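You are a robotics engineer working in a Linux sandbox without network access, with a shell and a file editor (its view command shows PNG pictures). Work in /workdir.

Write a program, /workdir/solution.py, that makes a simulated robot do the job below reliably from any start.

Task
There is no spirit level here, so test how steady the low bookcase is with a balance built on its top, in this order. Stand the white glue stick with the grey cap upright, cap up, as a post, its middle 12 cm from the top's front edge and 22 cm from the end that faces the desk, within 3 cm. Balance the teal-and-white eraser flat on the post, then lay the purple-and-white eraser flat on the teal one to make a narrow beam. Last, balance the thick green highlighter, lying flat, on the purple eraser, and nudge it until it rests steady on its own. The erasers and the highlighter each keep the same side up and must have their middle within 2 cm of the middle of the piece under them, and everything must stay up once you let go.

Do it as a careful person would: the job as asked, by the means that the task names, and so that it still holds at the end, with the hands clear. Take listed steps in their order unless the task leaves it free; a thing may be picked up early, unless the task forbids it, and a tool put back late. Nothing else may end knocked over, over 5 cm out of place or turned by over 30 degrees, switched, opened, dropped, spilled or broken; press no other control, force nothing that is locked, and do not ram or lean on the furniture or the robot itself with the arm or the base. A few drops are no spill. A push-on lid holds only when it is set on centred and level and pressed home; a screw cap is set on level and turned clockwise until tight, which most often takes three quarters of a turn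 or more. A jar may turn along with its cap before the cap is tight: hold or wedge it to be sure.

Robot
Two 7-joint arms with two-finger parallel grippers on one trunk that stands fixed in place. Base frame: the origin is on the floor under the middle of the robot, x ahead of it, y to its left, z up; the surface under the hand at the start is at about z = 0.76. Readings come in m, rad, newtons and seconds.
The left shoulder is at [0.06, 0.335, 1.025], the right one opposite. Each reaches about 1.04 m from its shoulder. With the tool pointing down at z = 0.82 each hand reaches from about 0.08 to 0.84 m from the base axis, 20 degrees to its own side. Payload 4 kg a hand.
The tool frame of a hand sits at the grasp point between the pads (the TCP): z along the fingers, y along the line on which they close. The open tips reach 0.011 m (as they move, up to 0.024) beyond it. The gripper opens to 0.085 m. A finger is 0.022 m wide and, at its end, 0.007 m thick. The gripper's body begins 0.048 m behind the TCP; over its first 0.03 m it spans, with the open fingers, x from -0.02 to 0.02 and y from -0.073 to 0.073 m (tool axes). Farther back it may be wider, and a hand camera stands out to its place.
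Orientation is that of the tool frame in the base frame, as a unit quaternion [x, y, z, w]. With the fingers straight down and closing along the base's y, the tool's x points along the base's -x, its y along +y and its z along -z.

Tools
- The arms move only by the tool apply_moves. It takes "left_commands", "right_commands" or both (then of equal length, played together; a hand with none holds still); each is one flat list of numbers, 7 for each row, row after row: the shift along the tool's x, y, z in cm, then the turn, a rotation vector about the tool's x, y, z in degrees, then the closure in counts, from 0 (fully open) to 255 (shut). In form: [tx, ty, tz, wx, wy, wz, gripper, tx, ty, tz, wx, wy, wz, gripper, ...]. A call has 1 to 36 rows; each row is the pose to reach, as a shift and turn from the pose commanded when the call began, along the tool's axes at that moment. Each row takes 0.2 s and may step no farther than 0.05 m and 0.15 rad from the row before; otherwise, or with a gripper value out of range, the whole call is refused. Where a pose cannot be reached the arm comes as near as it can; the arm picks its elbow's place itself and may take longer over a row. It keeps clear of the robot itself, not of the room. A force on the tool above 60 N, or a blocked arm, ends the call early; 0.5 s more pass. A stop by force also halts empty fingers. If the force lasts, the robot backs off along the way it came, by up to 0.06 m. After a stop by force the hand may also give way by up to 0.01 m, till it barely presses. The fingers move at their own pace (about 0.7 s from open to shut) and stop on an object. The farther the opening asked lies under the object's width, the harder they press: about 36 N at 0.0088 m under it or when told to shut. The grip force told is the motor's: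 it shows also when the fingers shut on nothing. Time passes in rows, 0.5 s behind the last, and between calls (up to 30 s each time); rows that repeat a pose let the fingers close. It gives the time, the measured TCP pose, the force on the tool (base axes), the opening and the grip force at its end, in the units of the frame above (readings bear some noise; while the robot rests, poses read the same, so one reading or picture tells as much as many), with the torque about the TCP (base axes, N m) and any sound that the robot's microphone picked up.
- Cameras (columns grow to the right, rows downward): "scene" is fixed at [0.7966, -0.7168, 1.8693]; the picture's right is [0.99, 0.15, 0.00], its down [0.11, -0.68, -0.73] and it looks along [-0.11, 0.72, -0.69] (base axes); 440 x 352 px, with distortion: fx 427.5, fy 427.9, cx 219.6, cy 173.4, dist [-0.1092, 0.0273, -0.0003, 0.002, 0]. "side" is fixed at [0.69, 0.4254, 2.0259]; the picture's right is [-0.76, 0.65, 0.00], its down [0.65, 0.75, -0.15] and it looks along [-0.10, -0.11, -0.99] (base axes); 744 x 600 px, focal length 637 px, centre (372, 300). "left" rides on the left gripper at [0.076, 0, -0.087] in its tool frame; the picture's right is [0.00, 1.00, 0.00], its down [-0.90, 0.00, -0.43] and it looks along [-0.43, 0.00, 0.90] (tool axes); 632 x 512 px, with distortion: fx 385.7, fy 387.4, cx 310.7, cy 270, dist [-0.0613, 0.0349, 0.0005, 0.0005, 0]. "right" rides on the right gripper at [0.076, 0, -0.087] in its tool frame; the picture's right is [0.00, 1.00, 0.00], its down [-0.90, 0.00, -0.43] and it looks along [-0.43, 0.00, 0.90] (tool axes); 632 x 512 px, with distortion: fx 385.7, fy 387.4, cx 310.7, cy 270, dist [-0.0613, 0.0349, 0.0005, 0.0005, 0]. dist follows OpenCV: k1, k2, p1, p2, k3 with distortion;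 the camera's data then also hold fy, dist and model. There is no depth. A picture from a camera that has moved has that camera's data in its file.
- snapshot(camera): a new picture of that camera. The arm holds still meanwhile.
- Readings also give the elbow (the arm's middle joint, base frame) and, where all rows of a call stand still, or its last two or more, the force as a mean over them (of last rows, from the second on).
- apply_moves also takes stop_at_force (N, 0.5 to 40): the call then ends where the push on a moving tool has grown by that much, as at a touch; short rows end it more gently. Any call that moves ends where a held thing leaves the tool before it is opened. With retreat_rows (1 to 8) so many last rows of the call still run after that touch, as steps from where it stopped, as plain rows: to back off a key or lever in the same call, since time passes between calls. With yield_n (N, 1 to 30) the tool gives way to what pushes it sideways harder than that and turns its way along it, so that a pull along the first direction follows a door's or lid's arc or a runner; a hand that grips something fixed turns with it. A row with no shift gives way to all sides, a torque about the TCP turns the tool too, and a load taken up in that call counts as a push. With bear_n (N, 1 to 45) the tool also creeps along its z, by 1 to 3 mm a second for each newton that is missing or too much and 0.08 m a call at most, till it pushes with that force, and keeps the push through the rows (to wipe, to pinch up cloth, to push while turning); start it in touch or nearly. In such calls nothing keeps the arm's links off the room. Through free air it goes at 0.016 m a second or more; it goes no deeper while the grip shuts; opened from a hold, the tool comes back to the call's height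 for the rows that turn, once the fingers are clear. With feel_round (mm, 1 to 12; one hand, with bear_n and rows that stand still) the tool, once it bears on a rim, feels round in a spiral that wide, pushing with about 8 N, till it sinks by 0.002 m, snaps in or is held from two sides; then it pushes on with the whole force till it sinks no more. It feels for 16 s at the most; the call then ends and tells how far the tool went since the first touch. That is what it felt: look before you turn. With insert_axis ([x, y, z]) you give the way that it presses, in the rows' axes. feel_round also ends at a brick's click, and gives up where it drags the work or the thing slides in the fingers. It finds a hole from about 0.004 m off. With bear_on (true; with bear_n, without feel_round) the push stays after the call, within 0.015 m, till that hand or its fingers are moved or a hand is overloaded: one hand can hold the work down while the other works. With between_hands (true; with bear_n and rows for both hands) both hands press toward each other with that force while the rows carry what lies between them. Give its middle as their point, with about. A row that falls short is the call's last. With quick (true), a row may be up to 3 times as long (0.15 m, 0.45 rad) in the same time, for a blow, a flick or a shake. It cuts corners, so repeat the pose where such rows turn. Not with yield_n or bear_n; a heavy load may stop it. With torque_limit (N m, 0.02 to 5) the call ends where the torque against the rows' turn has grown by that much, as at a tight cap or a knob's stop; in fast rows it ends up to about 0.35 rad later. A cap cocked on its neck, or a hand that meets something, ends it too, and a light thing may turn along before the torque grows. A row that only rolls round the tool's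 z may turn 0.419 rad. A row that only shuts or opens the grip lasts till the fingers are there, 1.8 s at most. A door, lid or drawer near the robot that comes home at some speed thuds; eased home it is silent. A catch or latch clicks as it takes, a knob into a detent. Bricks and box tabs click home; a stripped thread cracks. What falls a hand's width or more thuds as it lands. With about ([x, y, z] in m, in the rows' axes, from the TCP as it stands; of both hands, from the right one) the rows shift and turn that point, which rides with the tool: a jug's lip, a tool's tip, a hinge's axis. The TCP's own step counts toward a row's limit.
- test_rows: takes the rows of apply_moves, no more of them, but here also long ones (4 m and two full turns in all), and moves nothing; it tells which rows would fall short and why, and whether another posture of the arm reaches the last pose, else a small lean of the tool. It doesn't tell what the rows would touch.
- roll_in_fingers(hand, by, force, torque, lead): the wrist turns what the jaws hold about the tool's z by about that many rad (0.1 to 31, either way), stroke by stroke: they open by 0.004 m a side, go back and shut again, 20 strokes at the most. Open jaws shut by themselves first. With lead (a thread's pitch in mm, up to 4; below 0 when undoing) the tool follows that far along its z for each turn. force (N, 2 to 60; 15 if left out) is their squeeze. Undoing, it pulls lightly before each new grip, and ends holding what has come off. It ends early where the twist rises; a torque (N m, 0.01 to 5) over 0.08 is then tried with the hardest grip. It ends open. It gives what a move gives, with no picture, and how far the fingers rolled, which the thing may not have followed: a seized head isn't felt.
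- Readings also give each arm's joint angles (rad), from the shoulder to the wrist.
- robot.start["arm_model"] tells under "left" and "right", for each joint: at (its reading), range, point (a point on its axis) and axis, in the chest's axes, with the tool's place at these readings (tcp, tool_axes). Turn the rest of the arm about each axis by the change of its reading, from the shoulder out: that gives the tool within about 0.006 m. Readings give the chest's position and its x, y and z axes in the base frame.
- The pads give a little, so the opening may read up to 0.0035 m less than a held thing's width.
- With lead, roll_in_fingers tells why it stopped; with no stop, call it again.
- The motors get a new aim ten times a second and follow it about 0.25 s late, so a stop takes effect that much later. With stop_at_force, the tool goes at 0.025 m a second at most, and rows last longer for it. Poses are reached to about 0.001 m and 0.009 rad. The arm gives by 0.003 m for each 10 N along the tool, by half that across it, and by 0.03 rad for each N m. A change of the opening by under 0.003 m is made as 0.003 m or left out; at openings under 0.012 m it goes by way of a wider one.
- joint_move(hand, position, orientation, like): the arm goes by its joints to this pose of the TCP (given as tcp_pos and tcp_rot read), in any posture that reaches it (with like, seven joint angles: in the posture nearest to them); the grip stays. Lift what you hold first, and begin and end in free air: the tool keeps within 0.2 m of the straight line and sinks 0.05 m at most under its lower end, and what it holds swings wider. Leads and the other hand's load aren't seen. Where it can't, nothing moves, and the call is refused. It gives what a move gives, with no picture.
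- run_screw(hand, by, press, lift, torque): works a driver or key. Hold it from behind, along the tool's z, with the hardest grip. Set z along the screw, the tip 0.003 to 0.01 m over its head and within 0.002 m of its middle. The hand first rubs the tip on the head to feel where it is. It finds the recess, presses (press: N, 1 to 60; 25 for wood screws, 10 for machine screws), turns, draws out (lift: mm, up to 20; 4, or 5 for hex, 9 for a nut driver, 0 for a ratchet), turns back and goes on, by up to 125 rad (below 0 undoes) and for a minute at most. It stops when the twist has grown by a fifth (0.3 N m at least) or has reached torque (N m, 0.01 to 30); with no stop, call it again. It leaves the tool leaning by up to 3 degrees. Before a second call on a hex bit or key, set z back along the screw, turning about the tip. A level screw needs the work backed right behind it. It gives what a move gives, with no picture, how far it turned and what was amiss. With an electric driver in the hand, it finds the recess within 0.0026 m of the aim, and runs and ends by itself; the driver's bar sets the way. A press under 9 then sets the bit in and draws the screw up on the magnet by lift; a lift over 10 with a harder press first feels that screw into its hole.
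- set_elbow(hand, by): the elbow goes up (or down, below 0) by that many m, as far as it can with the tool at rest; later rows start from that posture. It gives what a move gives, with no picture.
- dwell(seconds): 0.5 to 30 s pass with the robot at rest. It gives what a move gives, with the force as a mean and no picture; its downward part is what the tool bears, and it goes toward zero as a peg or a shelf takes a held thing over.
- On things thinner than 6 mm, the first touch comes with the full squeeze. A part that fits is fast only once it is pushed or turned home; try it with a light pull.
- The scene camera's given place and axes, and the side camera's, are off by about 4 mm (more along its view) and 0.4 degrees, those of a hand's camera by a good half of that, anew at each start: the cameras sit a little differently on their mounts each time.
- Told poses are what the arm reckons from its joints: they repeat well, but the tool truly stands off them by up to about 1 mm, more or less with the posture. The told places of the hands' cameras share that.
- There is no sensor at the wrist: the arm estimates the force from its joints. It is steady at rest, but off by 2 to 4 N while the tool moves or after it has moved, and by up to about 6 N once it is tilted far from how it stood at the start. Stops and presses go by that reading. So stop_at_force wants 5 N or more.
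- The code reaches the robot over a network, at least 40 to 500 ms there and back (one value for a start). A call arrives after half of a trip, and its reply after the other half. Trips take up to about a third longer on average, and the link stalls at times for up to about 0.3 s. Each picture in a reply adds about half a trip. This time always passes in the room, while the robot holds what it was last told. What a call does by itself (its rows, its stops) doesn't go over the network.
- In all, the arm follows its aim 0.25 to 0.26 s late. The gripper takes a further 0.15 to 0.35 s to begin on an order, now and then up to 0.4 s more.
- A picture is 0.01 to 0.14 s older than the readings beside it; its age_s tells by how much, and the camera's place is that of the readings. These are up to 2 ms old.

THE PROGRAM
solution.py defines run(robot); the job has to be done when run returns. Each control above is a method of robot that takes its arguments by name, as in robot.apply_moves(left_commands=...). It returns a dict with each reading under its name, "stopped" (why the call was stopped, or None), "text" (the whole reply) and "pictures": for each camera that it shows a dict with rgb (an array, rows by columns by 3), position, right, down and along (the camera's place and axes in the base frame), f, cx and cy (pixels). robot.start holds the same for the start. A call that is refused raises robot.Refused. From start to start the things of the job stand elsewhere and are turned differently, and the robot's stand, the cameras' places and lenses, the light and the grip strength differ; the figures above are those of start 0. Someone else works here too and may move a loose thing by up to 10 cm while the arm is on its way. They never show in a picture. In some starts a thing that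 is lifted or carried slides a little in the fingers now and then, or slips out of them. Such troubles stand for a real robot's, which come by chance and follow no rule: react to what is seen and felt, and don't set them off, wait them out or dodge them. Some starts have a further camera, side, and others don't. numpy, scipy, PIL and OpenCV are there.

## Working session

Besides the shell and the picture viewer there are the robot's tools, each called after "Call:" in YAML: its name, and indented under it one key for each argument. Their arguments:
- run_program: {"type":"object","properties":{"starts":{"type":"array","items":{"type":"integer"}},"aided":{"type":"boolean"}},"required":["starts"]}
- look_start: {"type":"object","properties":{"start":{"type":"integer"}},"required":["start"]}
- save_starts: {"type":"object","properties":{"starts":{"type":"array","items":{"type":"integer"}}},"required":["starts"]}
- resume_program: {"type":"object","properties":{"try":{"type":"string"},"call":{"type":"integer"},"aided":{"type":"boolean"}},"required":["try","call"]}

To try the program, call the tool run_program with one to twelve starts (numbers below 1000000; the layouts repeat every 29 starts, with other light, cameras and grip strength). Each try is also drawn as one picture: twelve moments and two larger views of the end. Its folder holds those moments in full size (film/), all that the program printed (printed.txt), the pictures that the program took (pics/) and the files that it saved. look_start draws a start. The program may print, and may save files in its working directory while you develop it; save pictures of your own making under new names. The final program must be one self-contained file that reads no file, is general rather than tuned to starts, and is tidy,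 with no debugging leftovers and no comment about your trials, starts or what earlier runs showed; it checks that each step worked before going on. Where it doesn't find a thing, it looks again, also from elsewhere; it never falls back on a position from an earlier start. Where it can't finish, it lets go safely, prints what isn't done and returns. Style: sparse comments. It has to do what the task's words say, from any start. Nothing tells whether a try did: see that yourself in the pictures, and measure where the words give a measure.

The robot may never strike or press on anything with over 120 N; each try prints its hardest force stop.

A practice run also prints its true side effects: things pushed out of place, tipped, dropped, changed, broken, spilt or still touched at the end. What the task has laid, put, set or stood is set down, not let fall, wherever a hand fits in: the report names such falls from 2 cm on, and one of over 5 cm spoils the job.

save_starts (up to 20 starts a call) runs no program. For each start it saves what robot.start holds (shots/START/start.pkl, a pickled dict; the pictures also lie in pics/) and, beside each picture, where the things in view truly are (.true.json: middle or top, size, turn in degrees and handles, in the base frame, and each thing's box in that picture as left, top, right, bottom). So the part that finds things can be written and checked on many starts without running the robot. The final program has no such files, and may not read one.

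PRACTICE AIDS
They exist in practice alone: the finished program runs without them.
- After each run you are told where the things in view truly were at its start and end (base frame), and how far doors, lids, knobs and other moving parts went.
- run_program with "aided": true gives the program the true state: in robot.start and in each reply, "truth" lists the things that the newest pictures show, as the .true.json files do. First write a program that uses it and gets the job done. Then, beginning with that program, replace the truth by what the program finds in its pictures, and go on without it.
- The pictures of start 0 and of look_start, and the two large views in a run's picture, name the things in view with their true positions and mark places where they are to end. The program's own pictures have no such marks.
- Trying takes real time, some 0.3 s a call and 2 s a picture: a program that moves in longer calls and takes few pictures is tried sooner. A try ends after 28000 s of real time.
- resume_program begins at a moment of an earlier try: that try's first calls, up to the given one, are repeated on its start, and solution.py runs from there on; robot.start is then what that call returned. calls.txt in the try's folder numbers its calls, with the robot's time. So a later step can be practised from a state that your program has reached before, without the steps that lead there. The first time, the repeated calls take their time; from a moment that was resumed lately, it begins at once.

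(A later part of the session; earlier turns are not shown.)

```bash
cd /workdir && wc -l core.py dbg.py d2.py && sed -n 1,520p core.py
```

```text
 1146 core.py
   78 dbg.py
   38 d2.py
 1262 total
"""Builds the balance on the low bookcase with the left arm, guided by its hand camera."""
import copy
import itertools

import cv2
import numpy as np
from scipy import ndimage, optimize
from scipy.spatial.transform import Rotation as Rot

rad = np.radians
norm = np.linalg.norm
UP = np.array([0.0, 0.0, 1.0])
FROM_FRONT, FROM_END = 0.12, 0.22
SHOULDER, WRIST, REACH = np.array([0.06, 0.335, 1.025]), 0.31, 0.72
FULL_GAP = 0.0853
TRAVEL_HEIGHT = 0.19
OTHER, WOOD, DESK, DARK, PALE, TEAL, PURPLE, GREEN = range(8)


class Trouble(Exception):
    """A step did not work out; it may be tried again."""


# Geometry

def heading(angle):
    return np.array([np.cos(angle), np.sin(angle), 0.0])


def bearing(vector):
    return np.arctan2(vector[1], vector[0])


def wrapped(angle):
    return (angle + np.pi) % (2 * np.pi) - np.pi


def turn(vector):
    return Rot.from_rotvec(vector).as_matrix()


def lattice(origin, first, second, counts):
    i, j = np.meshgrid(np.arange(counts[0]), np.arange(counts[1]), indexing="ij")
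    return origin + i[..., None] * first + j[..., None] * second


class Pose:
    def __init__(self, pos, rot):
        self.pos, self.rot = np.array(pos, float), np.array(rot, float)

    def __call__(self, points):
        return self.pos + np.asarray(points) @ self.rot.T

    def __mul__(self, other):
        return Pose(self(other.pos), self.rot @ other.rot)

    def inverse(self):
        return Pose(-self.pos @ self.rot, self.rot.T)

    def shifted(self, by):
        return Pose(self.pos + by, self.rot)

    def at_height(self, z):
        return Pose([*self.pos[:2], z], self.rot)

    def turn_to(self, other):
        return Rot.from_matrix(other.rot @ self.rot.T).as_rotvec()

    def way_to(self, other, step, swing):
        """Evenly spaced poses on the straight way to the other pose."""
        shift, spin = other.pos - self.pos, self.turn_to(other)
        count = int(np.ceil(max(norm(shift) / step, norm(spin) / swing, 1)))
        return [Pose(self.pos + shift * k / count, turn(spin * k / count) @ self.rot) for k in range(1, count + 1)]


def tool_axes(azimuth, tilt):
    """Fingers leaning from straight down towards the azimuth, jaws level, camera on top."""
    z = np.sin(tilt) * heading(azimuth) - np.cos(tilt) * UP
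    x = np.cos(tilt) * heading(azimuth) + np.sin(tilt) * UP
    return np.column_stack([x, np.cross(z, x), z])


def azimuth_of(tool):
    return bearing(np.cross(tool.rot[:, 1], -UP))


def fingertip(gap):
    """How far the tips reach beyond the TCP at this opening."""
    return np.sqrt(0.05716**2 - (gap / 2 - 0.0049) ** 2) - 0.03203


def hand_boxes(gap):
    """Pads, fingers, links, wrist, connector and camera: least and most x, |y| and z in the tool frame."""
    g, tip = gap / 2, fingertip(gap)
    return np.array([[(-0.011, g, tip - 0.038), (0.011, g + 0.008, tip)],
                     [(-0.012, g, tip - 0.04), (0.012, g + 0.02, tip - 0.012)],
                     [(-0.02, 0, -0.08), (0.02, max(g + 0.034, 0.06), tip - 0.038)],
                     [(-0.045, 0, -0.33), (0.045, 0.045, -0.07)],
                     [(-0.062, 0, -0.15), (0, 0.025, -0.09)],
                     [(0.04, 0, -0.15), (0.108, 0.03, -0.075)]])


def box_distance(points, low, high):
    return norm(np.maximum(np.maximum(low - points, points - high), 0), axis=-1)


# Pictures

def chroma(rgb):
    log = np.log(rgb + 6)
    return log[..., 0] - log[..., 1], log[..., 2] - log[..., 1]


def across(tangents, outward):
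    normals = np.c_[-tangents[:, 1], tangents[:, 0]]
    normals /= norm(normals, axis=1)[:, None] + 1e-12
    return normals * np.sign((normals * outward).sum(1))[:, None]


class View:
    """A picture of the hand camera, with the tool's pose and opening at that moment."""

    def __init__(self, picture, tool, gap):
        self.tool, self.gap = tool, gap
        self.rgb = np.asarray(picture["rgb"], np.float32)
        self.focal = np.array([picture["f"], picture.get("fy", picture["f"])])
        self.middle = np.array([picture["cx"], picture["cy"]])
        self.dist = np.array(picture.get("dist", np.zeros(5)), float)
        axes = np.column_stack([picture[k] for k in ("right", "down", "along")])
        self.told = self.camera = Pose(picture["position"], Rot.from_matrix(axes).as_matrix())

    def mask_fingers(self):
        self.open = np.ones(self.rgb.shape[:2], np.uint8)
        g, tip = self.gap / 2, fingertip(self.gap)
        pad = [(0.0117, g - 0.0005, tip + 0.001), (0.0117, g + 0.009, tip + 0.001), (0.012, g + 0.015, tip - 0.012),
               (0.0117, g - 0.0005, tip - 0.039), (0.013, g + 0.021, tip - 0.039)]
        links = [(0.016, g + 0.001, tip - 0.038), (0.016, g + 0.034, tip - 0.036),
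                 (0.021, g + 0.001, tip - 0.044), (0.021, 0.005, -0.07), (0.021, 0.075, -0.06)]
        for part, side in itertools.product((pad, links), (1, -1)):
            self.mask(self.tool([(s * x, side * y, z) for x, y, z in part for s in (1, -1)]))

    def mask(self, corners):
        pixels = np.round(np.clip(self.project(corners), -3000, 3000)).astype(np.int32)
        cv2.fillConvexPoly(self.open, cv2.convexHull(pixels), 0)

    def without(self, bodies):
        view = copy.copy(self)
        view.open = self.open.copy()
        for corners in bodies:
            view.mask(corners)
        return view

    def classify(self, wood):
        """Colour classes, taken relative to the top's wood so that the colour cast drops out."""
        smooth = cv2.GaussianBlur(self.rgb, (0, 0), 0.7)
        u, v = chroma(smooth)
        u, v = u - wood[0], v - wood[1]
        light, paleness = smooth.max(-1), v - u
        brown = np.float32((paleness > -0.25) & (paleness < 0.39))
        sheen = cv2.blur(paleness * brown, (71, 71)) / (cv2.blur(brown, (71, 71)) + 1e-3)
        level = np.median(light[brown > 0]) if brown.sum() > 2000 else 140
        self.label = np.select(
            [(u < -0.75) & (v > 0.17), (u < -0.55) & (v <= 0.17), (v > 0.6) & (u > -0.35), light < 0.4 * level,
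             paleness > np.clip(sheen + 0.2, 0.24, 0.39), (v < -0.3) & (light > level), brown > 0],
            [TEAL, GREEN, PURPLE, DARK, PALE, DESK, WOOD], OTHER).astype(np.uint8)

    def project(self, points):
        p = (points - self.camera.pos) @ self.camera.rot
        depth = np.maximum(p[..., 2], 1e-3)
        x, y = p[..., 0] / depth, p[..., 1] / depth
        k1, k2, p1, p2 = self.dist[:4]
        r2 = np.minimum(x * x + y * y, 1.5)
        k = 1 + k1 * r2 + k2 * r2 * r2
        u = x * k + 2 * p1 * x * y + p2 * (r2 + 2 * x * x)
        v = y * k + p1 * (r2 + 2 * y * y) + 2 * p2 * x * y
        return np.stack([u, v], -1) * self.focal + self.middle

    def on_plane(self, pixels, z):
        flat = (np.asarray(pixels, float).reshape(-1, 1, 2) - self.middle) / self.focal
        flat = cv2.undistortPoints(flat, np.eye(3), self.dist).reshape(-1, 2)
        rays = np.c_[flat, np.ones(len(flat))] @ self.camera.rot.T
        return self.camera.pos + rays * ((z - self.camera.pos[2]) / np.minimum(rays[:, 2], -1e-3))[:, None]

    @staticmethod
    def sample(image, pixels):
        where = np.clip(pixels, -9, 9999).astype(np.float32)
        mode = cv2.INTER_NEAREST if image.dtype == np.uint8 else cv2.INTER_LINEAR
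        values = cv2.remap(image, where.reshape(-1, where.shape[-2], 2), None, mode)
        return values.reshape(where.shape[:-1] + image.shape[2:])

    def shows(self, pixels):
        return self.sample(self.open, pixels) > 0

    def edges(self, pixels, normals, reach, inside=None):
        """The offset of the best colour step along each normal, with the class `inside` behind it if given."""
        steps = np.arange(-reach - 3, reach + 3.1, 0.5)
        lines = pixels[:, None] + steps[None, :, None] * normals[:, None]
        slope = norm(ndimage.gaussian_filter1d(self.sample(self.rgb, lines), 1.3, axis=1, order=1), axis=2)
        before, here, after = slope[:, 4:-6], slope[:, 5:-5], slope[:, 6:-4]
        merit = here * ((here >= before) & (here >= after) & (here > 2))
        if inside is not None:
            seen, same = self.shows(lines), self.sample(self.label, lines) == inside[:, None]
            pale_on_pale = 0.1 * (inside == PALE)[:, None] * (here > 5)
            merit *= (seen[:, :-10] & seen[:, 9:-1] & same[:, :-10]) * np.where(same[:, 10:], pale_on_pale, 1)
        best = np.arange(len(pixels)), merit.argmax(1)
        bend = np.maximum(2 * here[best] - before[best] - after[best], 1e-6)
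        found = merit[best] > 0
        return np.where(found, steps[5:-5][best[1]] + 0.25 * (after[best] - before[best]) / bend, 0), found


class Camera:
    """What holds for all pictures: the camera's seat on the hand, its true mounting and the wood's colour."""

    def __init__(self, views):
        seats = [view.tool.inverse() * view.told for view in views]
        self.seat = Pose(np.mean([s.pos for s in seats], axis=0), Rot.from_matrix([s.rot for s in seats]).mean().as_matrix())
        u, v = chroma(np.array([cv2.blur(view.rgb, (3, 3))[::4, ::4] for view in views]))
        brown = (u > 0.15) & (u < 0.55) & (v > -0.75) & (v < -0.3)
        if brown.mean() < 0.02:
            raise Trouble("the bookcase is not in view")
        self.wood = np.median(u[brown]), np.median(v[brown])
        self.mount = self.mount_from_pads(views)

    def prepare(self, view):
        view.tool, view.camera = view.told * self.seat.inverse(), view.told * self.mount
        view.mask_fingers()
        view.classify(self.wood)
        return view

    def mount_from_pads(self, views):
        """Corrects the told camera pose by where the light upper faces of the finger pads show."""
        view = copy.copy(views[0])
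        view.rgb, view.camera = np.median([v.rgb for v in views], axis=0), self.seat
        inner, outer = view.gap / 2 + 0.0013, view.gap / 2 + 0.00635
        back, front = fingertip(view.gap) - 0.0378, fingertip(view.gap) - 0.00385
        borders = []
        for s in (1, -1):
            for z in np.linspace(back, front, 14)[1:-1]:
                borders += [(0.011, s * inner, z, 0, -s, 0), (0.011, s * outer, z, 0, s, 0)]
            for y in np.linspace(inner, outer, 9)[2:-2]:
                borders += [(0.011, s * y, back, 0, 0, -1), (0.011, s * y, front, 0, 0, 1)]
        points, outward = np.hsplit(np.array(borders), 2)
        shifts = np.stack(np.meshgrid(*[np.arange(-0.009, 0.0091, 0.0006)] * 3), -1).reshape(-1, 1, 3)
        light = np.log(view.rgb.sum(-1) + 20)
        within, without = (view.sample(light, view.project((points + s * outward)[outward[:, 2] <= 0] - shifts))
                           for s in (-0.0007, 0.0007))
        contrast = np.clip(within - without, -0.4, 0.4).mean(1)
        x = np.r_[shifts[contrast.argmax(), 0] @ self.seat.rot, 0, 0, 0]

        def seen(x, points):
            view.camera = self.seat * Pose(x[:3], turn(x[3:]))
            return view.project(points)

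        def misfit(x):
            errors = ((seen(x, points) - pixels) * normals).sum(1) - offsets
            return np.r_[errors[found] / 0.25, x[:3] / 0.0025, x[3:] / 0.004]

        for reach in (3, 2, 2):
            pixels = seen(x, points)
            normals = across(seen(x, points + 1e-4 * np.cross(outward, [1, 0, 0])) - pixels,
                             seen(x, points + 1e-4 * outward) - pixels)
            offsets, found = view.edges(pixels, normals, reach)
            x = optimize.least_squares(misfit, x, loss="soft_l1", x_scale=0.002).x
        return Pose(x[:3], turn(x[3:]))


# The bookcase

def grain_match(views, points):
    """How well the wood grain of the views agrees when they are laid onto these points."""
    maps = []
    for view in views:
        pixels = view.project(points)
        valid = cv2.erode(np.float32(view.shows(pixels) & (view.sample(view.label, pixels) == WOOD)), np.ones((3, 3)))
        light = np.log(view.sample(view.rgb, pixels).sum(-1) + 20) * valid
        fine, coarse = (cv2.GaussianBlur(light, (0, 0), s) / (cv2.GaussianBlur(valid, (0, 0), s) + 1e-6) for s in (0.7, 3))
        grain = (fine - coarse) * valid
        maps.append(grain / np.sqrt(cv2.blur(grain * grain, (11, 11)) + 2e-5))
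    return sum(a * b for a, b in itertools.combinations(maps, 2))


def labels_at(views, points):
    """Each view's class at these points, and whether it sees them at all."""
    pixels = [view.project(points) for view in views]
    seen = np.array([view.shows(p) for view, p in zip(views, pixels)])
    return np.array([view.sample(view.label, p) for view, p in zip(views, pixels)]) * seen, seen


def dark_at(views, points):
    labels, seen = labels_at(views, points)
    return ((labels == DARK) | ~seen).all(0) & (seen.sum(0) > 1)


class Top:
    """The bookcase's top, measured from its front corner by the desk, and what is fixed on and behind it."""

    def __init__(self, views):
        self.find_height(views)
        cell = 0.002
        points = lattice(np.array([0.25, -0.8, self.z]), [cell, 0, 0], [0, cell, 0], (500, 900))
        labels, _ = labels_at(views, points)
        wood = (labels == WOOD).sum(0)
        match = np.clip(grain_match(views, points) / np.maximum(wood * (wood - 1) / 2, 1), -1, 1)
        parts, count = ndimage.label(ndimage.binary_opening(cv2.blur(match, (9, 9)) > 0.17, iterations=3))
        spots = points[parts == np.bincount(parts.ravel())[1:].argmax() + 1] if count else []
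        desk = points[(labels == DESK).any(0)]
        if len(spots) * cell**2 < 0.04 or len(desk) * cell**2 < 0.005:
            raise Trouble("the bookcase's top or the desk is not in view")
        self.find_outline(views, spots, desk)
        self.fixtures = np.vstack([*self.fan_and_cords(views, points), self.plugs(views)])

    def find_height(self, views):
        """Sweeps a level plane through the views; the grain agrees where it meets the top."""
        wood = [np.argwhere(view.label * view.open == WOOD)[::50, ::-1] for view in views]
        spots = [view.on_plane(pixels, view.camera.pos[2] - 0.4) for view, pixels in zip(views, wood) if len(pixels)]
        low, high = np.percentile(np.vstack(spots)[:, :2], (3, 97), axis=0)
        heights = np.arange(0.6, min(view.tool.pos[2] for view in views) - 0.08, 0.004)
        for cell in (0.003, 0.0012):
            counts = np.clip((high - low) / cell, 20, 700).astype(int)
            self.z = max(heights, key=lambda z: grain_match(
                views, lattice(np.r_[low, z], [cell, 0, 0], [0, cell, 0], counts)).sum())
            heights = self.z + np.arange(-0.004, 0.0041, 0.0005)

    def find_outline(self, views, spots, desk):
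        def bounds(direction):
            counts, bins = np.histogram(spots @ direction, np.arange(-1.5, 1.5, 0.003))
            slope = ndimage.gaussian_filter1d(counts.astype(float), 2, order=1)
            return np.ptp(slope), bins[slope.argmax()], bins[slope.argmin()]

        def edge(outward, onward, rough):
            """Strength and place of the best colour step that all views share near a rough bound."""
            first, last = np.percentile(spots @ onward, (2, 98))
            start = self.z * UP + (rough - 0.04) * outward + first * onward
            points = lattice(start, 0.001 * outward, 0.004 * onward, (81, int((last - first) / 0.004)))
            strength = 0
            for view in views:
                pixels = view.project(points)
                colour, seen = np.log(view.sample(view.rgb, pixels) + 20), view.shows(pixels)
                step = norm(ndimage.gaussian_filter1d(colour, 1.5, axis=0, order=1), axis=2)[4:-4]
                on_wood = view.sample(view.label, pixels)[:-8] == WOOD
                strength += (np.tanh(step / 0.1) * (seen[:-8] & seen[8:] & on_wood)).sum(1)
            return strength.max(), rough - 0.036 + 0.001 * strength.argmax()

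        rough = max(rad(np.arange(-40, 40, 0.7) + 0.35), key=lambda a: bounds(heading(a))[0])
        angle = max(rough + rad(np.arange(-3, 3.1, 0.25)),
                    key=lambda a: edge(heading(a), heading(a + np.pi / 2), bounds(heading(a))[2])[0])
        inward, onward = heading(angle), heading(angle + np.pi / 2)
        onward *= np.sign(np.median(spots @ onward) - np.median(desk @ onward))
        front = -edge(-inward, onward, -bounds(inward)[1])[1]
        end = -edge(-onward, inward, -bounds(onward)[1])[1]
        self.depth = edge(inward, onward, bounds(inward)[2])[1] - front
        self.length = (spots @ onward).max() - end
        self.axes, self.corner = np.array([inward, onward]), front * inward + end * onward

    def fan_and_cords(self, views, points):
        dark = dark_at(views, points) & self.holds(points, 0)
        solid = ndimage.binary_opening(ndimage.binary_closing(dark, iterations=4), iterations=6)
        yield points[dark & ~solid][::2] + 0.007 * UP
        parts, count = ndimage.label(solid)
        ring = np.array([heading(a) for a in rad(np.arange(0, 360, 5))])
        for n in range(count):
            middle, radius = cv2.minEnclosingCircle(np.float32(points[parts == n + 1][:, :2]))
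            foot = np.r_[middle, self.z]
            for height, share in ((0.01, 1), (0.025, 1), (0.05, 0.8), (0.09, 0.5)):
                yield foot + height * UP + share * radius * ring
            # The fan's head overhangs its foot.
            for a in rad(np.arange(-80, 50, 7)):
                yield foot + radius * (2.5 * UP + 1.42 * (np.sin(a) * UP + np.cos(a) * ring))

    def plugs(self, views):
        points = lattice(self.at(self.depth - 0.015, -0.05, 0.03), 0.006 * self.axes[1], 0.006 * UP, (140, 35))
        return points[ndimage.binary_dilation(dark_at(views, points))] - 0.02 * self.axes[0]

    def at(self, from_front, from_end, height=0.0):
        return self.corner + [from_front, from_end] @ self.axes + (self.z + height) * UP

    def measure(self, points):
        return np.moveaxis((points - self.corner) @ self.axes.T, -1, 0)

    def holds(self, points, margin):
        """Whether points lie over the top, at least `margin` from its front, back and desk end."""
        x, y = self.measure(points)
        return (x > margin) & (x < self.depth - margin) & (y > margin) & (y < self.length + 0.15)


# The pieces

class Piece:
    """A bar along its own x with its upper side at +z, made of coloured bands.

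    Each band is a colour and a profile of (x, how much thinner than `size` on every side)."""

    def __init__(self, name, size, is_round, bands):
        self.name, self.size, self.is_round = name, np.array(size), is_round
        circle = np.array([heading(a)[:2] for a in np.linspace(0, 2 * np.pi, 32, endpoint=False)])
        ring = circle if is_round else np.array([(1, 1), (-1, 1), (-1, -1), (1, -1)])

        def rings(ring, profile):
            return np.vstack([np.c_[np.full(len(ring), x), ring * (self.size[1:] / 2 - less)] for x, less in profile])

        self.bands = [(colour, rings(ring, profile)) for colour, profile in bands]
        self.corners = np.vstack([corners for _, corners in self.bands])
        self.skin = rings(circle[::4] if is_round else np.sign(np.round(circle[::4])),
                          [(x, 0) for x in np.linspace(-0.5, 0.5, 15) * size[0]])

    def half_height(self, pose):
        return np.abs(self.skin @ pose.rot[2]).max()

    def outline(self, view, pose):
        """Points on the visible borders of the bands, with their picture normals and inner colours."""
        eye = pose.inverse()(view.camera.pos)
        spacing = max(1.5, 0.002 * view.focal[0] / norm(eye))
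        points, normals, colours = [], [], []
        for n, (colour, corners) in enumerate(self.bands):
            pixels = view.project(pose(corners))
            hull = cv2.convexHull(np.float32(pixels), returnPoints=False)[:, 0]
            after = np.roll(hull, -1)
            sides = pixels[after] - pixels[hull]
            way = np.r_[0, np.cumsum(norm(sides, axis=1))]
            at = np.linspace(0, way[-1], int(np.clip(way[-1] / spacing, 6, 200)) + 2)[1:-1]
            k = np.clip(np.searchsorted(way, at) - 1, 0, len(hull) - 1)
            part = ((at - way[k]) / (np.diff(way)[k] + 1e-9))[:, None]
            border = (1 - part) * corners[hull[k]] + part * corners[after[k]]
            first, last = corners[0, 0], corners[-1, 0]
            hidden = (n > 0 and eye[0] < first) & (border[:, 0] < first + 1e-6)
            hidden |= (n < len(self.bands) - 1 and eye[0] > last) & (border[:, 0] > last - 1e-6)
            points.append(border[~hidden])
            normals.append(across(sides[k], pixels[hull[k]] - pixels.mean(0))[~hidden])
            colours.append(np.full(len(points[-1]), colour))
        return np.vstack(points), np.vstack(normals), np.concatenate(colours)

    def fit(self, views, guess, shift, swing, axes=np.eye(3)):
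        """Adjusts the guess to the edges seen; `shift` and `swing` are its doubts along the axes.

        Returns the pose and the share of its outline in view that the pictures bear out."""
        x = np.zeros(6)

        def pose_at(x):
            return Pose(guess.pos + axes @ (x[:3] * shift), turn(axes @ (x[3:] * swing)) @ guess.rot)

        def misfit(x):
            pose = pose_at(x)
            return np.concatenate([((v.project(pose(p)) - e) * n).sum(1) for v, p, n, e in matches])

        for reach in (8, 4, 2):
            matches, in_view = [], 0
            for view in views:
                points, normals, colours = self.outline(view, pose_at(x))
                pixels = view.project(pose_at(x)(points))
                offsets, found = view.edges(pixels, normals, reach, colours)
                in_view += (view.shows(pixels + 2 * normals) & view.shows(pixels - 2 * normals)).sum()
                matches.append((view, points[found], normals[found], (pixels + offsets[:, None] * normals)[found]))
            for scale in np.geomspace(reach, 0.7, 4):
                errors = misfit(x)
                slopes = np.column_stack([misfit(x + d) - errors for d in 0.01 * np.eye(6)]) / 0.01
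                weighted = slopes.T * 0.25 / (1 + (errors / scale) ** 2)
                x = x - np.linalg.solve(weighted @ slopes + np.eye(6), weighted @ errors + x)
        return pose_at(x), (np.abs(misfit(x)) < 1.5).sum() / max(in_view, 25)

    def fit_resting(self, views, guess):
        """Like fit, for a piece that rests level at about the guess's height."""
        pose, support = self.fit(views, guess, (0.006, 0.006, 0.002), (0.004, 0.004, 0.15))
        axis = np.abs(pose.rot[2]).argmax()
        level = Rot.from_rotvec(np.cross(pose.rot[:, axis] * np.sign(pose.rot[2, axis]), UP)).as_matrix()
        return Pose(pose.pos, level @ pose.rot), support

    def share_in(self, view, pose):
        return view.shows(view.project(pose(self.skin))).mean()


def eraser(name, colour):
    return Piece(name, (0.062, 0.0223, 0.0116), False,
                 [(PALE, [(-0.031, 0.0009), (-0.0298, 0.0003)]), (colour, [(-0.0298, 0), (0.0081, 0)]),
                  (PALE, [(0.0081, 0.0003), (0.0298, 0.0003), (0.0308, 0.0009)])])


GLUE = Piece("glue stick", (0.097, 0.0252, 0.0252), True,
             [(PALE, [(-0.0485, 0.002), (-0.047, 0.0003), (0.0085, 0), (0.0455, 0), (0.0475, 0.001), (0.0485, 0.003)])])
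HIGHLIGHTER = Piece("highlighter", (0.122, 0.017, 0.017), True,
                    [(PALE, [(-0.0612, 0.0012), (-0.0604, 0.0005), (-0.053, 0.0005)]),
                     (GREEN, [(-0.053, 0.0005), (0.0162, 0.0005)]), (PALE, [(0.0162, 0.0003), (0.0188, 0.0003)]),
                     (GREEN, [(0.0188, 0), (0.057, 0), (0.0612, 0.0028)])])
ORDER = [GLUE, eraser("teal eraser", TEAL), eraser("purple eraser", PURPLE), HIGHLIGHTER]
UPRIGHT = turn([0, -np.pi / 2, 0])


def resting_poses(piece, z):
    """The ways in which a piece can rest on a level surface at height z."""
    ways = [np.eye(3)] if piece.is_round else [np.eye(3), turn([np.pi / 2, 0, 0])]
    rots = [turn(yaw * UP) @ way for way in ways for yaw in rad(np.arange(0, 360, 10))]
    poses = [Pose(z * UP, rot) for rot in (rots[:18] + [UPRIGHT] if piece is GLUE else rots)]
    return [pose.shifted(piece.half_height(pose) * UP) for pose in poses]


def guesses(piece, view, top):
    """Rough places on the top where the piece's colours and outline suit this view, best first."""
    colour, corners = max(piece.bands, key=lambda band: np.ptp(band[1][:, 0]))
    key = np.array([-0.03 if piece is GLUE else corners[:, 0].mean(), 0, 0])
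    pixels = np.argwhere(cv2.erode(np.uint8(view.label * view.open == colour), np.ones((5, 5))))[:, ::-1]
    if not len(pixels):
        return []
    spots = view.on_plane(pixels, top.z + 0.012)
    keep = np.unique(np.round(spots[:, :2] / 0.0025) @ [1e4, 1], return_index=True)[1]
    keep = keep[top.holds(spots[keep], -0.01)]
    pixels, spots = pixels[keep], spots[keep]
    tiles = np.round(spots[:, :2] / 0.04) @ [1e4, 1]
    poses, best = resting_poses(piece, top.z), []
    for tile in np.unique(tiles):
        here = pixels[tiles == tile]
        margin = 0.0025 * view.focal[0] / norm(spots[tiles == tile][0] - view.camera.pos)
        scored = []
        for pose in poses:
            places = view.on_plane(here, pose(key)[2]) - pose.rot @ key
            model = Pose(places.mean(0), pose.rot)
            points, normals, colours = (part[::3] for part in piece.outline(view, model))
            border = view.project(model(points)) - view.project(model(key)) + here[:, None]
            inner, outer = (view.sample(view.label, border + s * normals) == colours for s in (-margin, margin))
            seen = view.shows(border)
            score = (inner * (0.3 + ~outer) * seen).sum(1) / np.maximum(seen.sum(1), 0.8 * len(points))
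            score *= top.holds(places, 0.004)
```

```bash
cd /workdir && cat dbg.py d2.py mk.sh
```

```text
# ---- development wrapper (not part of the final program) ----
import pickle, time, traceback
_run = run
class _Spy:
    def __init__(self, robot):
        self.robot, self.start, self.Refused = robot, robot.start, robot.Refused
        self.T = {'teal': dict(centre=[0.73, 0.38, 0.906]), 'purple': dict(centre=[0.74, 0.03, 0.906])}
        self.seen = set(); self.log = []; self.b = None; self.rel = None; self.lines = []; self.n = 0; self.clock = 0
        self.hook(robot.start)
    def say(self, *a, loud=True):
        s = '[%d %.0fs] ' % (self.n, self.clock) + ' '.join(str(np.round(x, 4)) if isinstance(x, (np.ndarray, float)) else str(x) for x in a)
        self.lines.append(s)
        if loud: print(s)
    def hook(self, r):
        self.clock = r.get('clock', self.clock)
        if 'truth' not in r: return
        T, new = self.T, {}
        er = [t for t in r['truth'] if t['name'] == 'eraser']
        if len(er) == 2: new['teal'], new['purple'] = er
        elif len(er) == 1: new[min(('teal', 'purple'), key=lambda n: norm(np.subtract(T[n]['centre'], er[0]['centre'])))] = er[0]
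        for t in r['truth']:
            if t['name'] == 'glue stick': new['glue'] = t
            if t['name'] == 'highlighter': new['hl'] = t
        held = _KEY[self.b.load.name] if self.b and self.b.load else None
        for n, t in new.items():
            if n != held and n in T and norm(np.subtract(T[n]['centre'], t['centre'])) > 0.003:
                self.say('MOVED', n, T[n]['centre'], t['centre'], t['yaw'], t['tilt'], 'tcp', self.b.arm.tool.pos if self.b else 0)
            T[n] = t
        self.seen = set(new)
    def __getattr__(self, name):
        f = getattr(self.robot, name)
        def call(**kw):
            r = f(**kw); self.n += 1; self.hook(r)
            if r.get('stopped'): self.say('STOP', r['stopped'][:90], np.array(r.get('left_tcp_pos', 0)), np.array(r.get('left_ft_force', 0)))
            if name == 'snapshot':
                st = [f.name for f in traceback.extract_stack()][-5:-2]
                a = self.b.arm
                self.log.append(dict(tag='/'.join(st[-2:]), n=self.n, pic=r['pictures']['left'], pos=a.tool.pos, rot=a.tool.rot, gap=a.gap, T=dict(self.T), seen=set(self.seen),
                                     load=self.b.load and self.b.load.name, built=self.b.built))
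            return r
        return call
_KEY = {'glue stick': 'glue', 'teal eraser': 'teal', 'purple eraser': 'purple', 'highlighter': 'hl'}
def run(robot):
    spy = _Spy(robot); aided = 'truth' in robot.start
    init, check, refresh, fit_tower, watch, touch = Builder.__init__, Builder.check_load, Builder.refresh, Builder.fit_tower, Builder.watch, Arm.lower_to_touch
    def err(piece, pose):
        k = _KEY[piece.name]
        return np.round(1000 * (pose.pos - spy.T[k]['centre']), 1) if aided and k in spy.seen else None
    def init2(self, r): init(self, r); spy.b = self
    def check2(self):
        old = self.held
        v = check(self); e = err(self.load, v.tool * self.held)
        d = np.round(1000 * (self.held.pos - old.pos), 1); a = np.degrees(norm(old.turn_to(self.held)))
        spy.say('HELD', self.load.name, 'err', e, 'slide', d, round(a, 1), 'sup', round(self.held_support, 2), loud=norm(d) > 3 or a > 2 or (e is not None and (norm(e[:2]) > 2.5 or abs(e[2]) > 3.5)))
        return v
    def refresh2(self, view):
        refresh(self, view)
        for p in self.loose():
            e = err(p, self.where[p]) if p in self.where else 'MISSING'
            spy.say('LOOSE', p.name, e, loud=e is not None and (isinstance(e, str) or norm(e) > 6))
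    def fit_tower2(self, views, level):
        p, s = fit_tower(self, views, level); e = err(ORDER[level], p)
        spy.say('TOWER', self.built, level, len(views), e, round(s, 2), loud=(e is not None and norm(e) > 4) or (s < 0.55 and level == self.built - 1))
        return p, s
    def watch2(self, piece):
        d = watch(self, piece); spy.say('WATCH', piece.name, d if d is None else d * 1000, loud=d is None or norm(d) > 0.0009); return d
    def touch2(self, depth):
        z = self.tool.pos[2]; r = touch(self, depth); spy.say('TOUCH', r, round(1000 * (z - self.tool.pos[2]), 1), self.force, loud=not r); return r
    Builder.__init__, Builder.check_load, Builder.refresh, Builder.fit_tower, Builder.watch, Arm.lower_to_touch = init2, check2, refresh2, fit_tower2, watch2, touch2
    try: _run(spy)
    finally:
        spy.say('END', 'cpu', round(time.process_time()))
        open('dbg.txt', 'w').write('\n'.join(spy.lines) + '\n')
        for l in spy.log:
            l['pic'] = dict(l['pic']); l['pic']['rgb'] = cv2.imencode('.png', l['pic']['rgb'])[1]
        pickle.dump(spy.log, open('log2.pkl', 'wb'))
import pickle,sys,glob
from core import *
np.set_printoptions(precision=2,suppress=True,linewidth=200)
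P=dict(zip(('glue','teal','purple','hl'),ORDER)); KEY={p.name:k for k,p in P.items()}
def load(r,only=None):
    L=pickle.load(open(r+'/log2.pkl','rb')); V=[]
    for i,l in enumerate(L):
        if only and i>3 and not only(l): continue
        l['pic']['rgb']=cv2.imdecode(l['pic']['rgb'],1)
        v=View(l['pic'],Pose(l['pos'],l['rot']),l['gap']); v.__dict__.update({k:l[k] for k in('tag','n','T','seen','load','built')}); v.i=i; V.append(v); l['pic']=None
    cam=Camera(V[:4])
    for v in V: cam.prepare(v)
    return V
def truth(v,k):
    T=v.T[k]; R=turn(UP*rad(T['yaw']))
    if k=='glue' and T['tilt']<45: R=UPRIGHT
    return Pose(T['centre'],R)
PAL=np.array([(255,0,255),(150,100,50),(255,170,0),(0,0,0),(255,255,255),(0,200,200),(130,0,255),(0,200,0)],np.uint8)
def lab(v): return (PAL[v.label]*(0.4+0.6*v.open[...,None])).astype(np.uint8)
def save(ims,cols,f='v/a.png'):
    ims=list(ims)
    while len(ims)%cols: ims.append(np.zeros_like(ims[0]))
    cv2.imwrite(f,np.vstack([np.hstack(ims[i:i+cols]) for i in range(0,len(ims),cols)])[...,::-1])
def small(v,w=474,im=None):
    im=cv2.resize(v.rgb.astype(np.uint8) if im is None else im,(w,int(w*.81)),interpolation=cv2.INTER_AREA)
    cv2.putText(im,f'{v.n} {v.tag}',(3,14),0,0.45,(0,255,255),1); return im
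def crop(v,pc,pose,S=316,z=None,label=''):
    px=np.clip(v.project(pose(pc.corners)),0,[632,512]); c=(px.min(0)+px.max(0))/2; z=z or S/(1.15*(px.max(0)-px.min(0)).max())
    M=np.array([[z,0,S/2-z*c[0]],[0,z,S/2-z*c[1]]]); im=cv2.warpAffine(v.rgb.astype(np.uint8),M,(S,S),flags=cv2.INTER_CUBIC)
    pts,n,col=pc.outline(v,pose); p=v.project(pose(pts)); off,f=v.edges(p,n,2,col)
    for a,b,o,ff in zip(p,n,off,f):
        q=M@np.r_[a,1]; cv2.circle(im,(int(round(q[0])),int(round(q[1]))),1,(255,255,0) if ff and abs(o)<1.5 else (255,0,0),-1)
    cv2.putText(im,label or f'{v.n} {v.tag}',(3,14),0,0.45,(0,255,255),1)
    return im
if __name__=='__main__':
    ns=list(map(int,sys.argv[4:])); V=load(sys.argv[1],(lambda l:l['n'] in ns) if ns else None)
    if ns: save([small(v,int(sys.argv[3])) for v in V if v.n in ns],int(sys.argv[2]))
    else: print([(v.n,v.tag) for v in V])
#!/bin/sh
cat core.py dbg.py > solution.py && python -c "import solution"
```

```bash
cd /workdir && sed -n 520,850p core.py
```

```text
            score *= top.holds(places, 0.004)
            scored.append((score.max(), Pose(places[score.argmax()], pose.rot)))
        best += [scored[-1]] * (piece is GLUE) + sorted(scored, key=lambda s: -s[0])[:2]
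    return [pose for score, pose in sorted(best, key=lambda s: -s[0])[:8] if score > 0.4]


def cap_shade(views, pose):
    """How much darker the glue stick's +x end is than its body, as a log ratio."""
    shades = []
    for view in views:
        eye = pose.inverse()(view.camera.pos) * [0, 1, 1]
        pixels = view.project(pose(np.outer([0.014, 0.02, 0.026, -0.014, -0.02, -0.026], [1, 0, 0]) + 0.012 * eye / norm(eye)))
        if view.shows(pixels).all():
            light = np.log(view.sample(view.rgb, pixels).sum(-1) + 20)
            shades.append(np.median(light[3:]) - np.median(light[:3]))
    return np.median(shades) if shades else 0.0


def search(piece, views, top):
    """Where the piece rests on the top according to these views, or None."""
    fits = [piece.fit_resting(views, guess) for view in views for guess in guesses(piece, view, top)]
    for pose, support in sorted(fits, key=lambda fit: -fit[1]):
        if support < 0.55:
            break
        if max(piece.share_in(view, pose) for view in views) < 0.8:
            continue
        if piece is not GLUE:
            return pose
        shade = cap_shade(views, pose)
        if abs(shade) > 0.12:
            return pose if shade > 0 else pose * Pose([0, 0, 0], turn(np.pi * UP))
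    return None


# Motion

class Arm:
    def __init__(self, robot, side):
        self.robot, self.side = robot, side
        self.read(robot.start)
        self.aim, self.opening = self.tool, FULL_GAP

    def read(self, reply):
        self.tool = Pose(reply[f"{self.side}_tcp_pos"], Rot.from_quat(reply[f"{self.side}_tcp_rot"]).as_matrix())
        self.gap, self.force = reply[f"{self.side}_finger_gap"], np.array(reply[f"{self.side}_ft_force"])
        return reply

    def play(self, rows, **options):
        """Plays up to 36 rows of (pose, opening); tells whether they ran to their end."""
        commands = []
        for pose, opening in rows:
            step = self.aim.inverse() * pose
            commands += [*100 * step.pos, *Rot.from_matrix(step.rot).as_rotvec(degrees=True),
                         np.clip(255 * (1 - opening / FULL_GAP), 0, 255)]
        reply = self.read(self.robot.apply_moves(**{f"{self.side}_commands": list(map(float, commands))}, **options))
        self.aim, self.opening = self.tool if reply["stopped"] else rows[-1][0], rows[-1][1]
        return not reply["stopped"]

    def move(self, goal, step=0.03, swing=0.12, guard=None):
        """Goes straight to the goal; tells whether it got there without a stop."""
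        start, way = self.aim, self.aim.way_to(goal, step, swing)
        for first in range(0, len(way), 36):
            if not self.play([(pose, self.opening) for pose in way[first:first + 36]], **({"stop_at_force": guard} if guard else {})):
                return False
        miss = norm(self.tool.pos - goal.pos)
        if miss > 0.012 or norm(self.tool.turn_to(goal)) > 0.06:
            self.play([(pose, self.opening) for pose in goal.way_to(start, 0.03, 0.12)][:36])
            raise Trouble("a pose was out of reach")
        if miss > 0.002:
            self.aim = Pose(self.tool.pos, self.aim.rot)
        return True

    def jaws(self, opening, rows=2):
        return self.play([(self.aim, gap) for gap in np.linspace(self.opening, min(opening, FULL_GAP), rows + 1)[1:]])

    def wait(self, seconds):
        self.read(self.robot.dwell(seconds=seconds))

    def unfold(self, goal):
        """Takes up the plain elbow-up posture from which all rows start."""
        self.read(self.robot.joint_move(hand=self.side, position=goal.pos.tolist(), like=[0, 0, 0, 1.6, 0, 0.7, 0],
                                        orientation=Rot.from_matrix(goal.rot).as_quat().tolist()))
        self.aim = goal

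    def lower_to_touch(self, depth):
        """Sinks in millimetre steps till the tool stalls against a rising force; tells whether it did."""
        heights, forces = [self.tool.pos[2]], [self.force[2]]
        for _ in range(round(depth / 0.001)):
            if not self.play([(self.aim.shifted(-0.001 * UP), self.opening)]):
                return False
            heights.append(self.tool.pos[2])
            forces.append(self.force[2])
            if len(heights) > 2 and (heights[-3] - heights[-1] < 0.0006 and forces[-1] - forces[-3] > 1
                                     or forces[-1] - min(forces) > 6):
                return self.play([(self.aim.at_height(max(self.aim.pos[2], heights[-1] - 0.0005)), self.opening)])
        return False


class Grasp:
    """A way to take a piece: the tool's pose in the piece's frame, the width gripped and the opening before."""

    def __init__(self, tool, width, opening, cost):
        self.tool, self.width, self.opening, self.cost = tool, width, min(opening, FULL_GAP), cost


def grasps(piece, pose):
    """The grasps that suit a resting piece, each with a cost for being less than ideal."""
    outward = bearing(pose.pos - SHOULDER)
    options = []
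    if abs(pose.rot[2, 0]) > 0.7:
        for azimuth, tilt in itertools.product(outward + rad(np.arange(-75, 76, 15)), rad([50, 60, 40])):
            rot = tool_axes(azimuth, tilt)
            tool = Pose(pose.pos + (piece.size[0] / 2 - 0.036) * UP - 0.005 * rot[:, 2], rot)
            options.append((tool, piece.size[1], abs(tilt - rad(50))))
    else:
        for quarter, tilt in itertools.product(range(4), rad([40, 50, 30, 60, 20])):
            azimuth = bearing(pose.rot[:, 0]) + quarter * np.pi / 2
            rot = tool_axes(azimuth, tilt)
            width = np.ptp(piece.skin @ pose.rot.T @ rot[:, 1])
            if width > FULL_GAP - 0.015:
                continue
            tip, half = fingertip(width), piece.half_height(pose)
            height = tip * np.cos(tilt) + 0.011 * np.sin(tilt) + (0.003 if piece.is_round else 0.002) - half
            behind = tip * np.sin(tilt) - 0.011 * np.cos(tilt) + 0.002
            for share in (0,) if quarter % 2 else (0, -0.2, -0.38, 0.15):
                tool = Pose(pose.pos + height * UP + (share * piece.size[0] - behind) * heading(azimuth), rot)
                options.append((tool, width, abs(tilt - rad(40)) + 3 * abs(share)))
    return [Grasp(pose.inverse() * tool, width, width + spare, cost + extra + 0.3 * abs(wrapped(azimuth_of(tool) - outward)))
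            for tool, width, cost in options for spare, extra in ((0.03, 0), (0.012, 0.5))
            if abs(wrapped(azimuth_of(tool) - outward)) < rad(115)]


def cheapest(options, least, cost):
    """The option of lowest finite cost; `least` is a quick lower bound of that cost."""
    best, lowest = None, np.inf
    for option in sorted(options, key=least):
        if least(option) >= lowest:
            break
        total = least(option) + cost(option)
        if total < lowest:
            best, lowest = option, total
    return best


class Builder:
    def __init__(self, robot):
        self.robot, self.arm = robot, Arm(robot, "left")
        self.camera = self.top = None
        self.where = {}
        self.built = 0
        self.load = self.grasp = self.held = None

    # Looking

    def look(self):
        view = View(self.robot.snapshot(camera="left")["pictures"]["left"], self.arm.tool, self.arm.gap)
        return self.camera.prepare(view) if self.camera else view

    def survey(self):
        """Finds the top and the pieces from high above, widening the round of looks where needed."""
        idle = Arm(self.robot, "right")
        idle.move(Pose([0.30, -0.22, 1.22], idle.aim.rot))
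        self.arm.unfold(Pose([0.48, 0.28, 1.24], tool_axes(0, rad(45))))
        rounds = [[(0.50, 0.25, 1.30, 0, 48), (0.58, 0.38, 1.20, -12, 45), (0.62, 0.20, 1.26, 0, 38), (0.58, 0.05, 1.20, 12, 45)],
                  [(0.50, -0.05, 1.32, -10, 42), (0.45, 0.20, 1.20, 0, 58), (0.50, 0.50, 1.32, 5, 42)]]
        views = []
        for stations in rounds:
            for x, y, z, azimuth, tilt in stations:
                self.arm.move(Pose([x, y, z], tool_axes(rad(azimuth), rad(tilt))))
                views.append(self.look())
            try:
                self.camera = Camera(views)
                self.top = Top([self.camera.prepare(view) for view in views])
                break
            except Trouble:
                if stations is rounds[-1]:
                    raise
        for piece in ORDER:
            self.note(piece, search(piece, views, self.top))

    def note(self, piece, pose):
        self.where.pop(piece, None)
        if pose:
            self.where[piece] = pose

    def loose(self):
        return [piece for piece in ORDER[self.built:] if piece is not self.load]

    def bodies(self, pieces):
        return [piece.corners @ self.where[piece].rot.T + self.where[piece].pos for piece in pieces if piece in self.where]

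    def refresh(self, view):
        """Follows the loose pieces in a new view; a piece that is plainly gone is forgotten."""
        for piece in self.loose():
            known = self.where.get(piece)
            nearer = [other for other in self.where if other is not piece and known
                      and self.where[other].pos[2] > known.pos[2] + 0.01]
            clear = view.without(self.bodies(nearer))
            in_view = piece.share_in(clear, known) if known else 0
            if in_view > 0.5:
                pose, support = piece.fit_resting([clear], known)
                if support > 0.6:
                    if in_view > 0.7:
                        self.where[piece] = pose.at_height(known.pos[2])
                    continue
            found = search(piece, [view.without(self.bodies(ORDER[:self.built]))], self.top)
            if found or in_view > 0.75 and support < 0.4:
                self.note(piece, found)

    def find_missing(self):
        """Looks along the top, from in front and then from over it, till all loose pieces are found."""
        facing, views = bearing(self.top.axes[0]), []
        stations = [Pose(self.top.at(x, y, height), tool_axes(facing + rad(azimuth), rad(tilt)))
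                    for x, height, azimuth, tilt in ((-0.08, 0.28, 0, 45), (0.03, 0.22, -20, 38), (-0.03, 0.22, 30, 50))
                    for y in np.arange(FROM_END, self.top.length + FROM_END, 0.15) % self.top.length]
        for station in stations:
            missing = [piece for piece in self.loose() if piece not in self.where]
            if not missing:
                return
            if self.strain(station, FULL_GAP) < np.inf:
                self.travel(station, FULL_GAP)
                views = [self.look().without(self.bodies(ORDER[:self.built]))] + views[:1]
                for piece in missing:
                    self.note(piece, search(piece, views[:1], self.top) or search(piece, views, self.top))

    # Keeping clear

    def obstacles(self, but=()):
        return np.vstack([self.top.fixtures] + [pose(piece.skin) for piece, pose in self.where.items() if piece not in but])

    def strain(self, tool, gap, points=None, laden=False):
        """A cost for being near things or near the end of the arm's reach; infinite where the pose won't do."""
        reach = norm(tool([0, 0, -WRIST]) - SHOULDER)
        if reach > REACH:
            return np.inf
        points = self.obstacles() if points is None else points
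        boxes, local = hand_boxes(gap), tool.inverse()(points)
        local[:, 1] = np.abs(local[:, 1])
        room = box_distance(local[:, None], boxes[:, 0], boxes[:, 1]).min(initial=1)
        corners = tool([(x, side * box[1, 1], z) for box in boxes for x in box[:, 0] for side in (1, -1) for z in box[:, 2]])
        bulky = corners[16:][self.top.holds(corners[16:], -0.03)]
        room = min(room, self.top.depth - self.top.measure(corners)[0].max(), (bulky[:, 2] - self.top.z).min(initial=1))
        if laden:
            half = self.load.size / 2
            room = min(room, box_distance((tool * self.held).inverse()(points), -half, half).min(initial=1))
        return np.inf if room < 0.002 else 60 * max(0, 0.018 - room) + 10 * max(0, reach - 0.67)

    def way_strain(self, poses, gap, points, laden=False):
        worst = 0
        for first, second in zip(poses, poses[1:]):
            for pose in first.way_to(second, 0.015, 0.2):
                worst = max(worst, self.strain(pose, gap, points, laden))
                if worst == np.inf:
                    return worst
        return worst

    def raised(self, pose):
        return pose.at_height(max(pose.pos[2], self.top.z + TRAVEL_HEIGHT))

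    def shaft_strain(self, tool, gap, but):
        """The strain of coming down to this pose from the travel height."""
        return self.way_strain([self.raised(tool), tool], gap, self.obstacles(but))

    def go(self, goal, **options):
        if not self.arm.move(goal, **options):
            raise Trouble("the hand was stopped on its way")

    def rise(self):
        if self.arm.aim.pos[2] < self.top.z + TRAVEL_HEIGHT - 0.003:
            self.go(self.raised(self.arm.aim), step=0.015)

    def travel(self, goal, opening):
        """Takes the empty hand up and over to a high pose, by way of the room in front if need be."""
        self.rise()
        self.arm.opening = opening
        if self.way_strain([self.arm.aim, goal], opening, self.obstacles()) > 0.6:
            self.go(self.rest_pose())
        self.go(goal)

    def rest_pose(self):
        return Pose(self.top.at(-0.1, FROM_END, 0.26), tool_axes(bearing(self.top.axes[0]), rad(55)))

    # Taking

    def pick(self, piece):
        """Comes down in stages, looking at each; starts over from above whenever the piece has moved."""
        but = ORDER[:self.built] + [piece] if self.on_tower(piece) else [piece]
        stage = 0
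        for _ in range(16):
            if piece not in self.where:
                raise Trouble(f"the {piece.name} is not where it was")
            pose = self.where[piece]
            if stage == 0:
                grasp = cheapest(grasps(piece, pose), lambda g: g.cost, lambda g: self.shaft_strain(pose * g.tool, g.opening, but))
                if not grasp:
                    raise Trouble(f"there is no room to take the {piece.name}")
            tool = pose * grasp.tool
            if stage == 0:
                self.travel(self.raised(tool), grasp.opening)
            elif self.shaft_strain(tool, grasp.opening, but) == np.inf:
                stage = 0
                continue
            elif stage == 1:
                self.go(tool.at_height(pose.pos[2] + piece.half_height(pose) + 0.04), step=0.02)
            else:
                self.go(tool.at_height(self.arm.aim.pos[2]))
                if not self.arm.move(tool, step=0.006, guard=7):
                    self.rise()
                    stage = 0
            view = self.look()
            self.refresh(view)
            now = self.where.get(piece)
            if not now or norm(now.pos - pose.pos) > (0.006, 0.005, 0.003)[stage] or norm(now.turn_to(pose)) > 0.2:
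                stage = 0
            elif stage < 2:
                stage += 1
            else:
                return self.grip(piece, grasp, view)
        raise Trouble(f"the {piece.name} did not keep still")

    def on_tower(self, piece):
        pose = self.where[piece]
        return pose.pos[2] - piece.half_height(pose) > self.top.z + 0.05

    def grip(self, piece, grasp, view):
        pose, support = piece.fit_resting([view], self.where[piece])
        if support < 0.45:
            raise Trouble(f"the {piece.name} is not between the fingers")
        if piece is GLUE and abs(pose.rot[2, 0]) > 0.7:
            self.top.z = pose.pos[2] - piece.half_height(pose)
        else:
```

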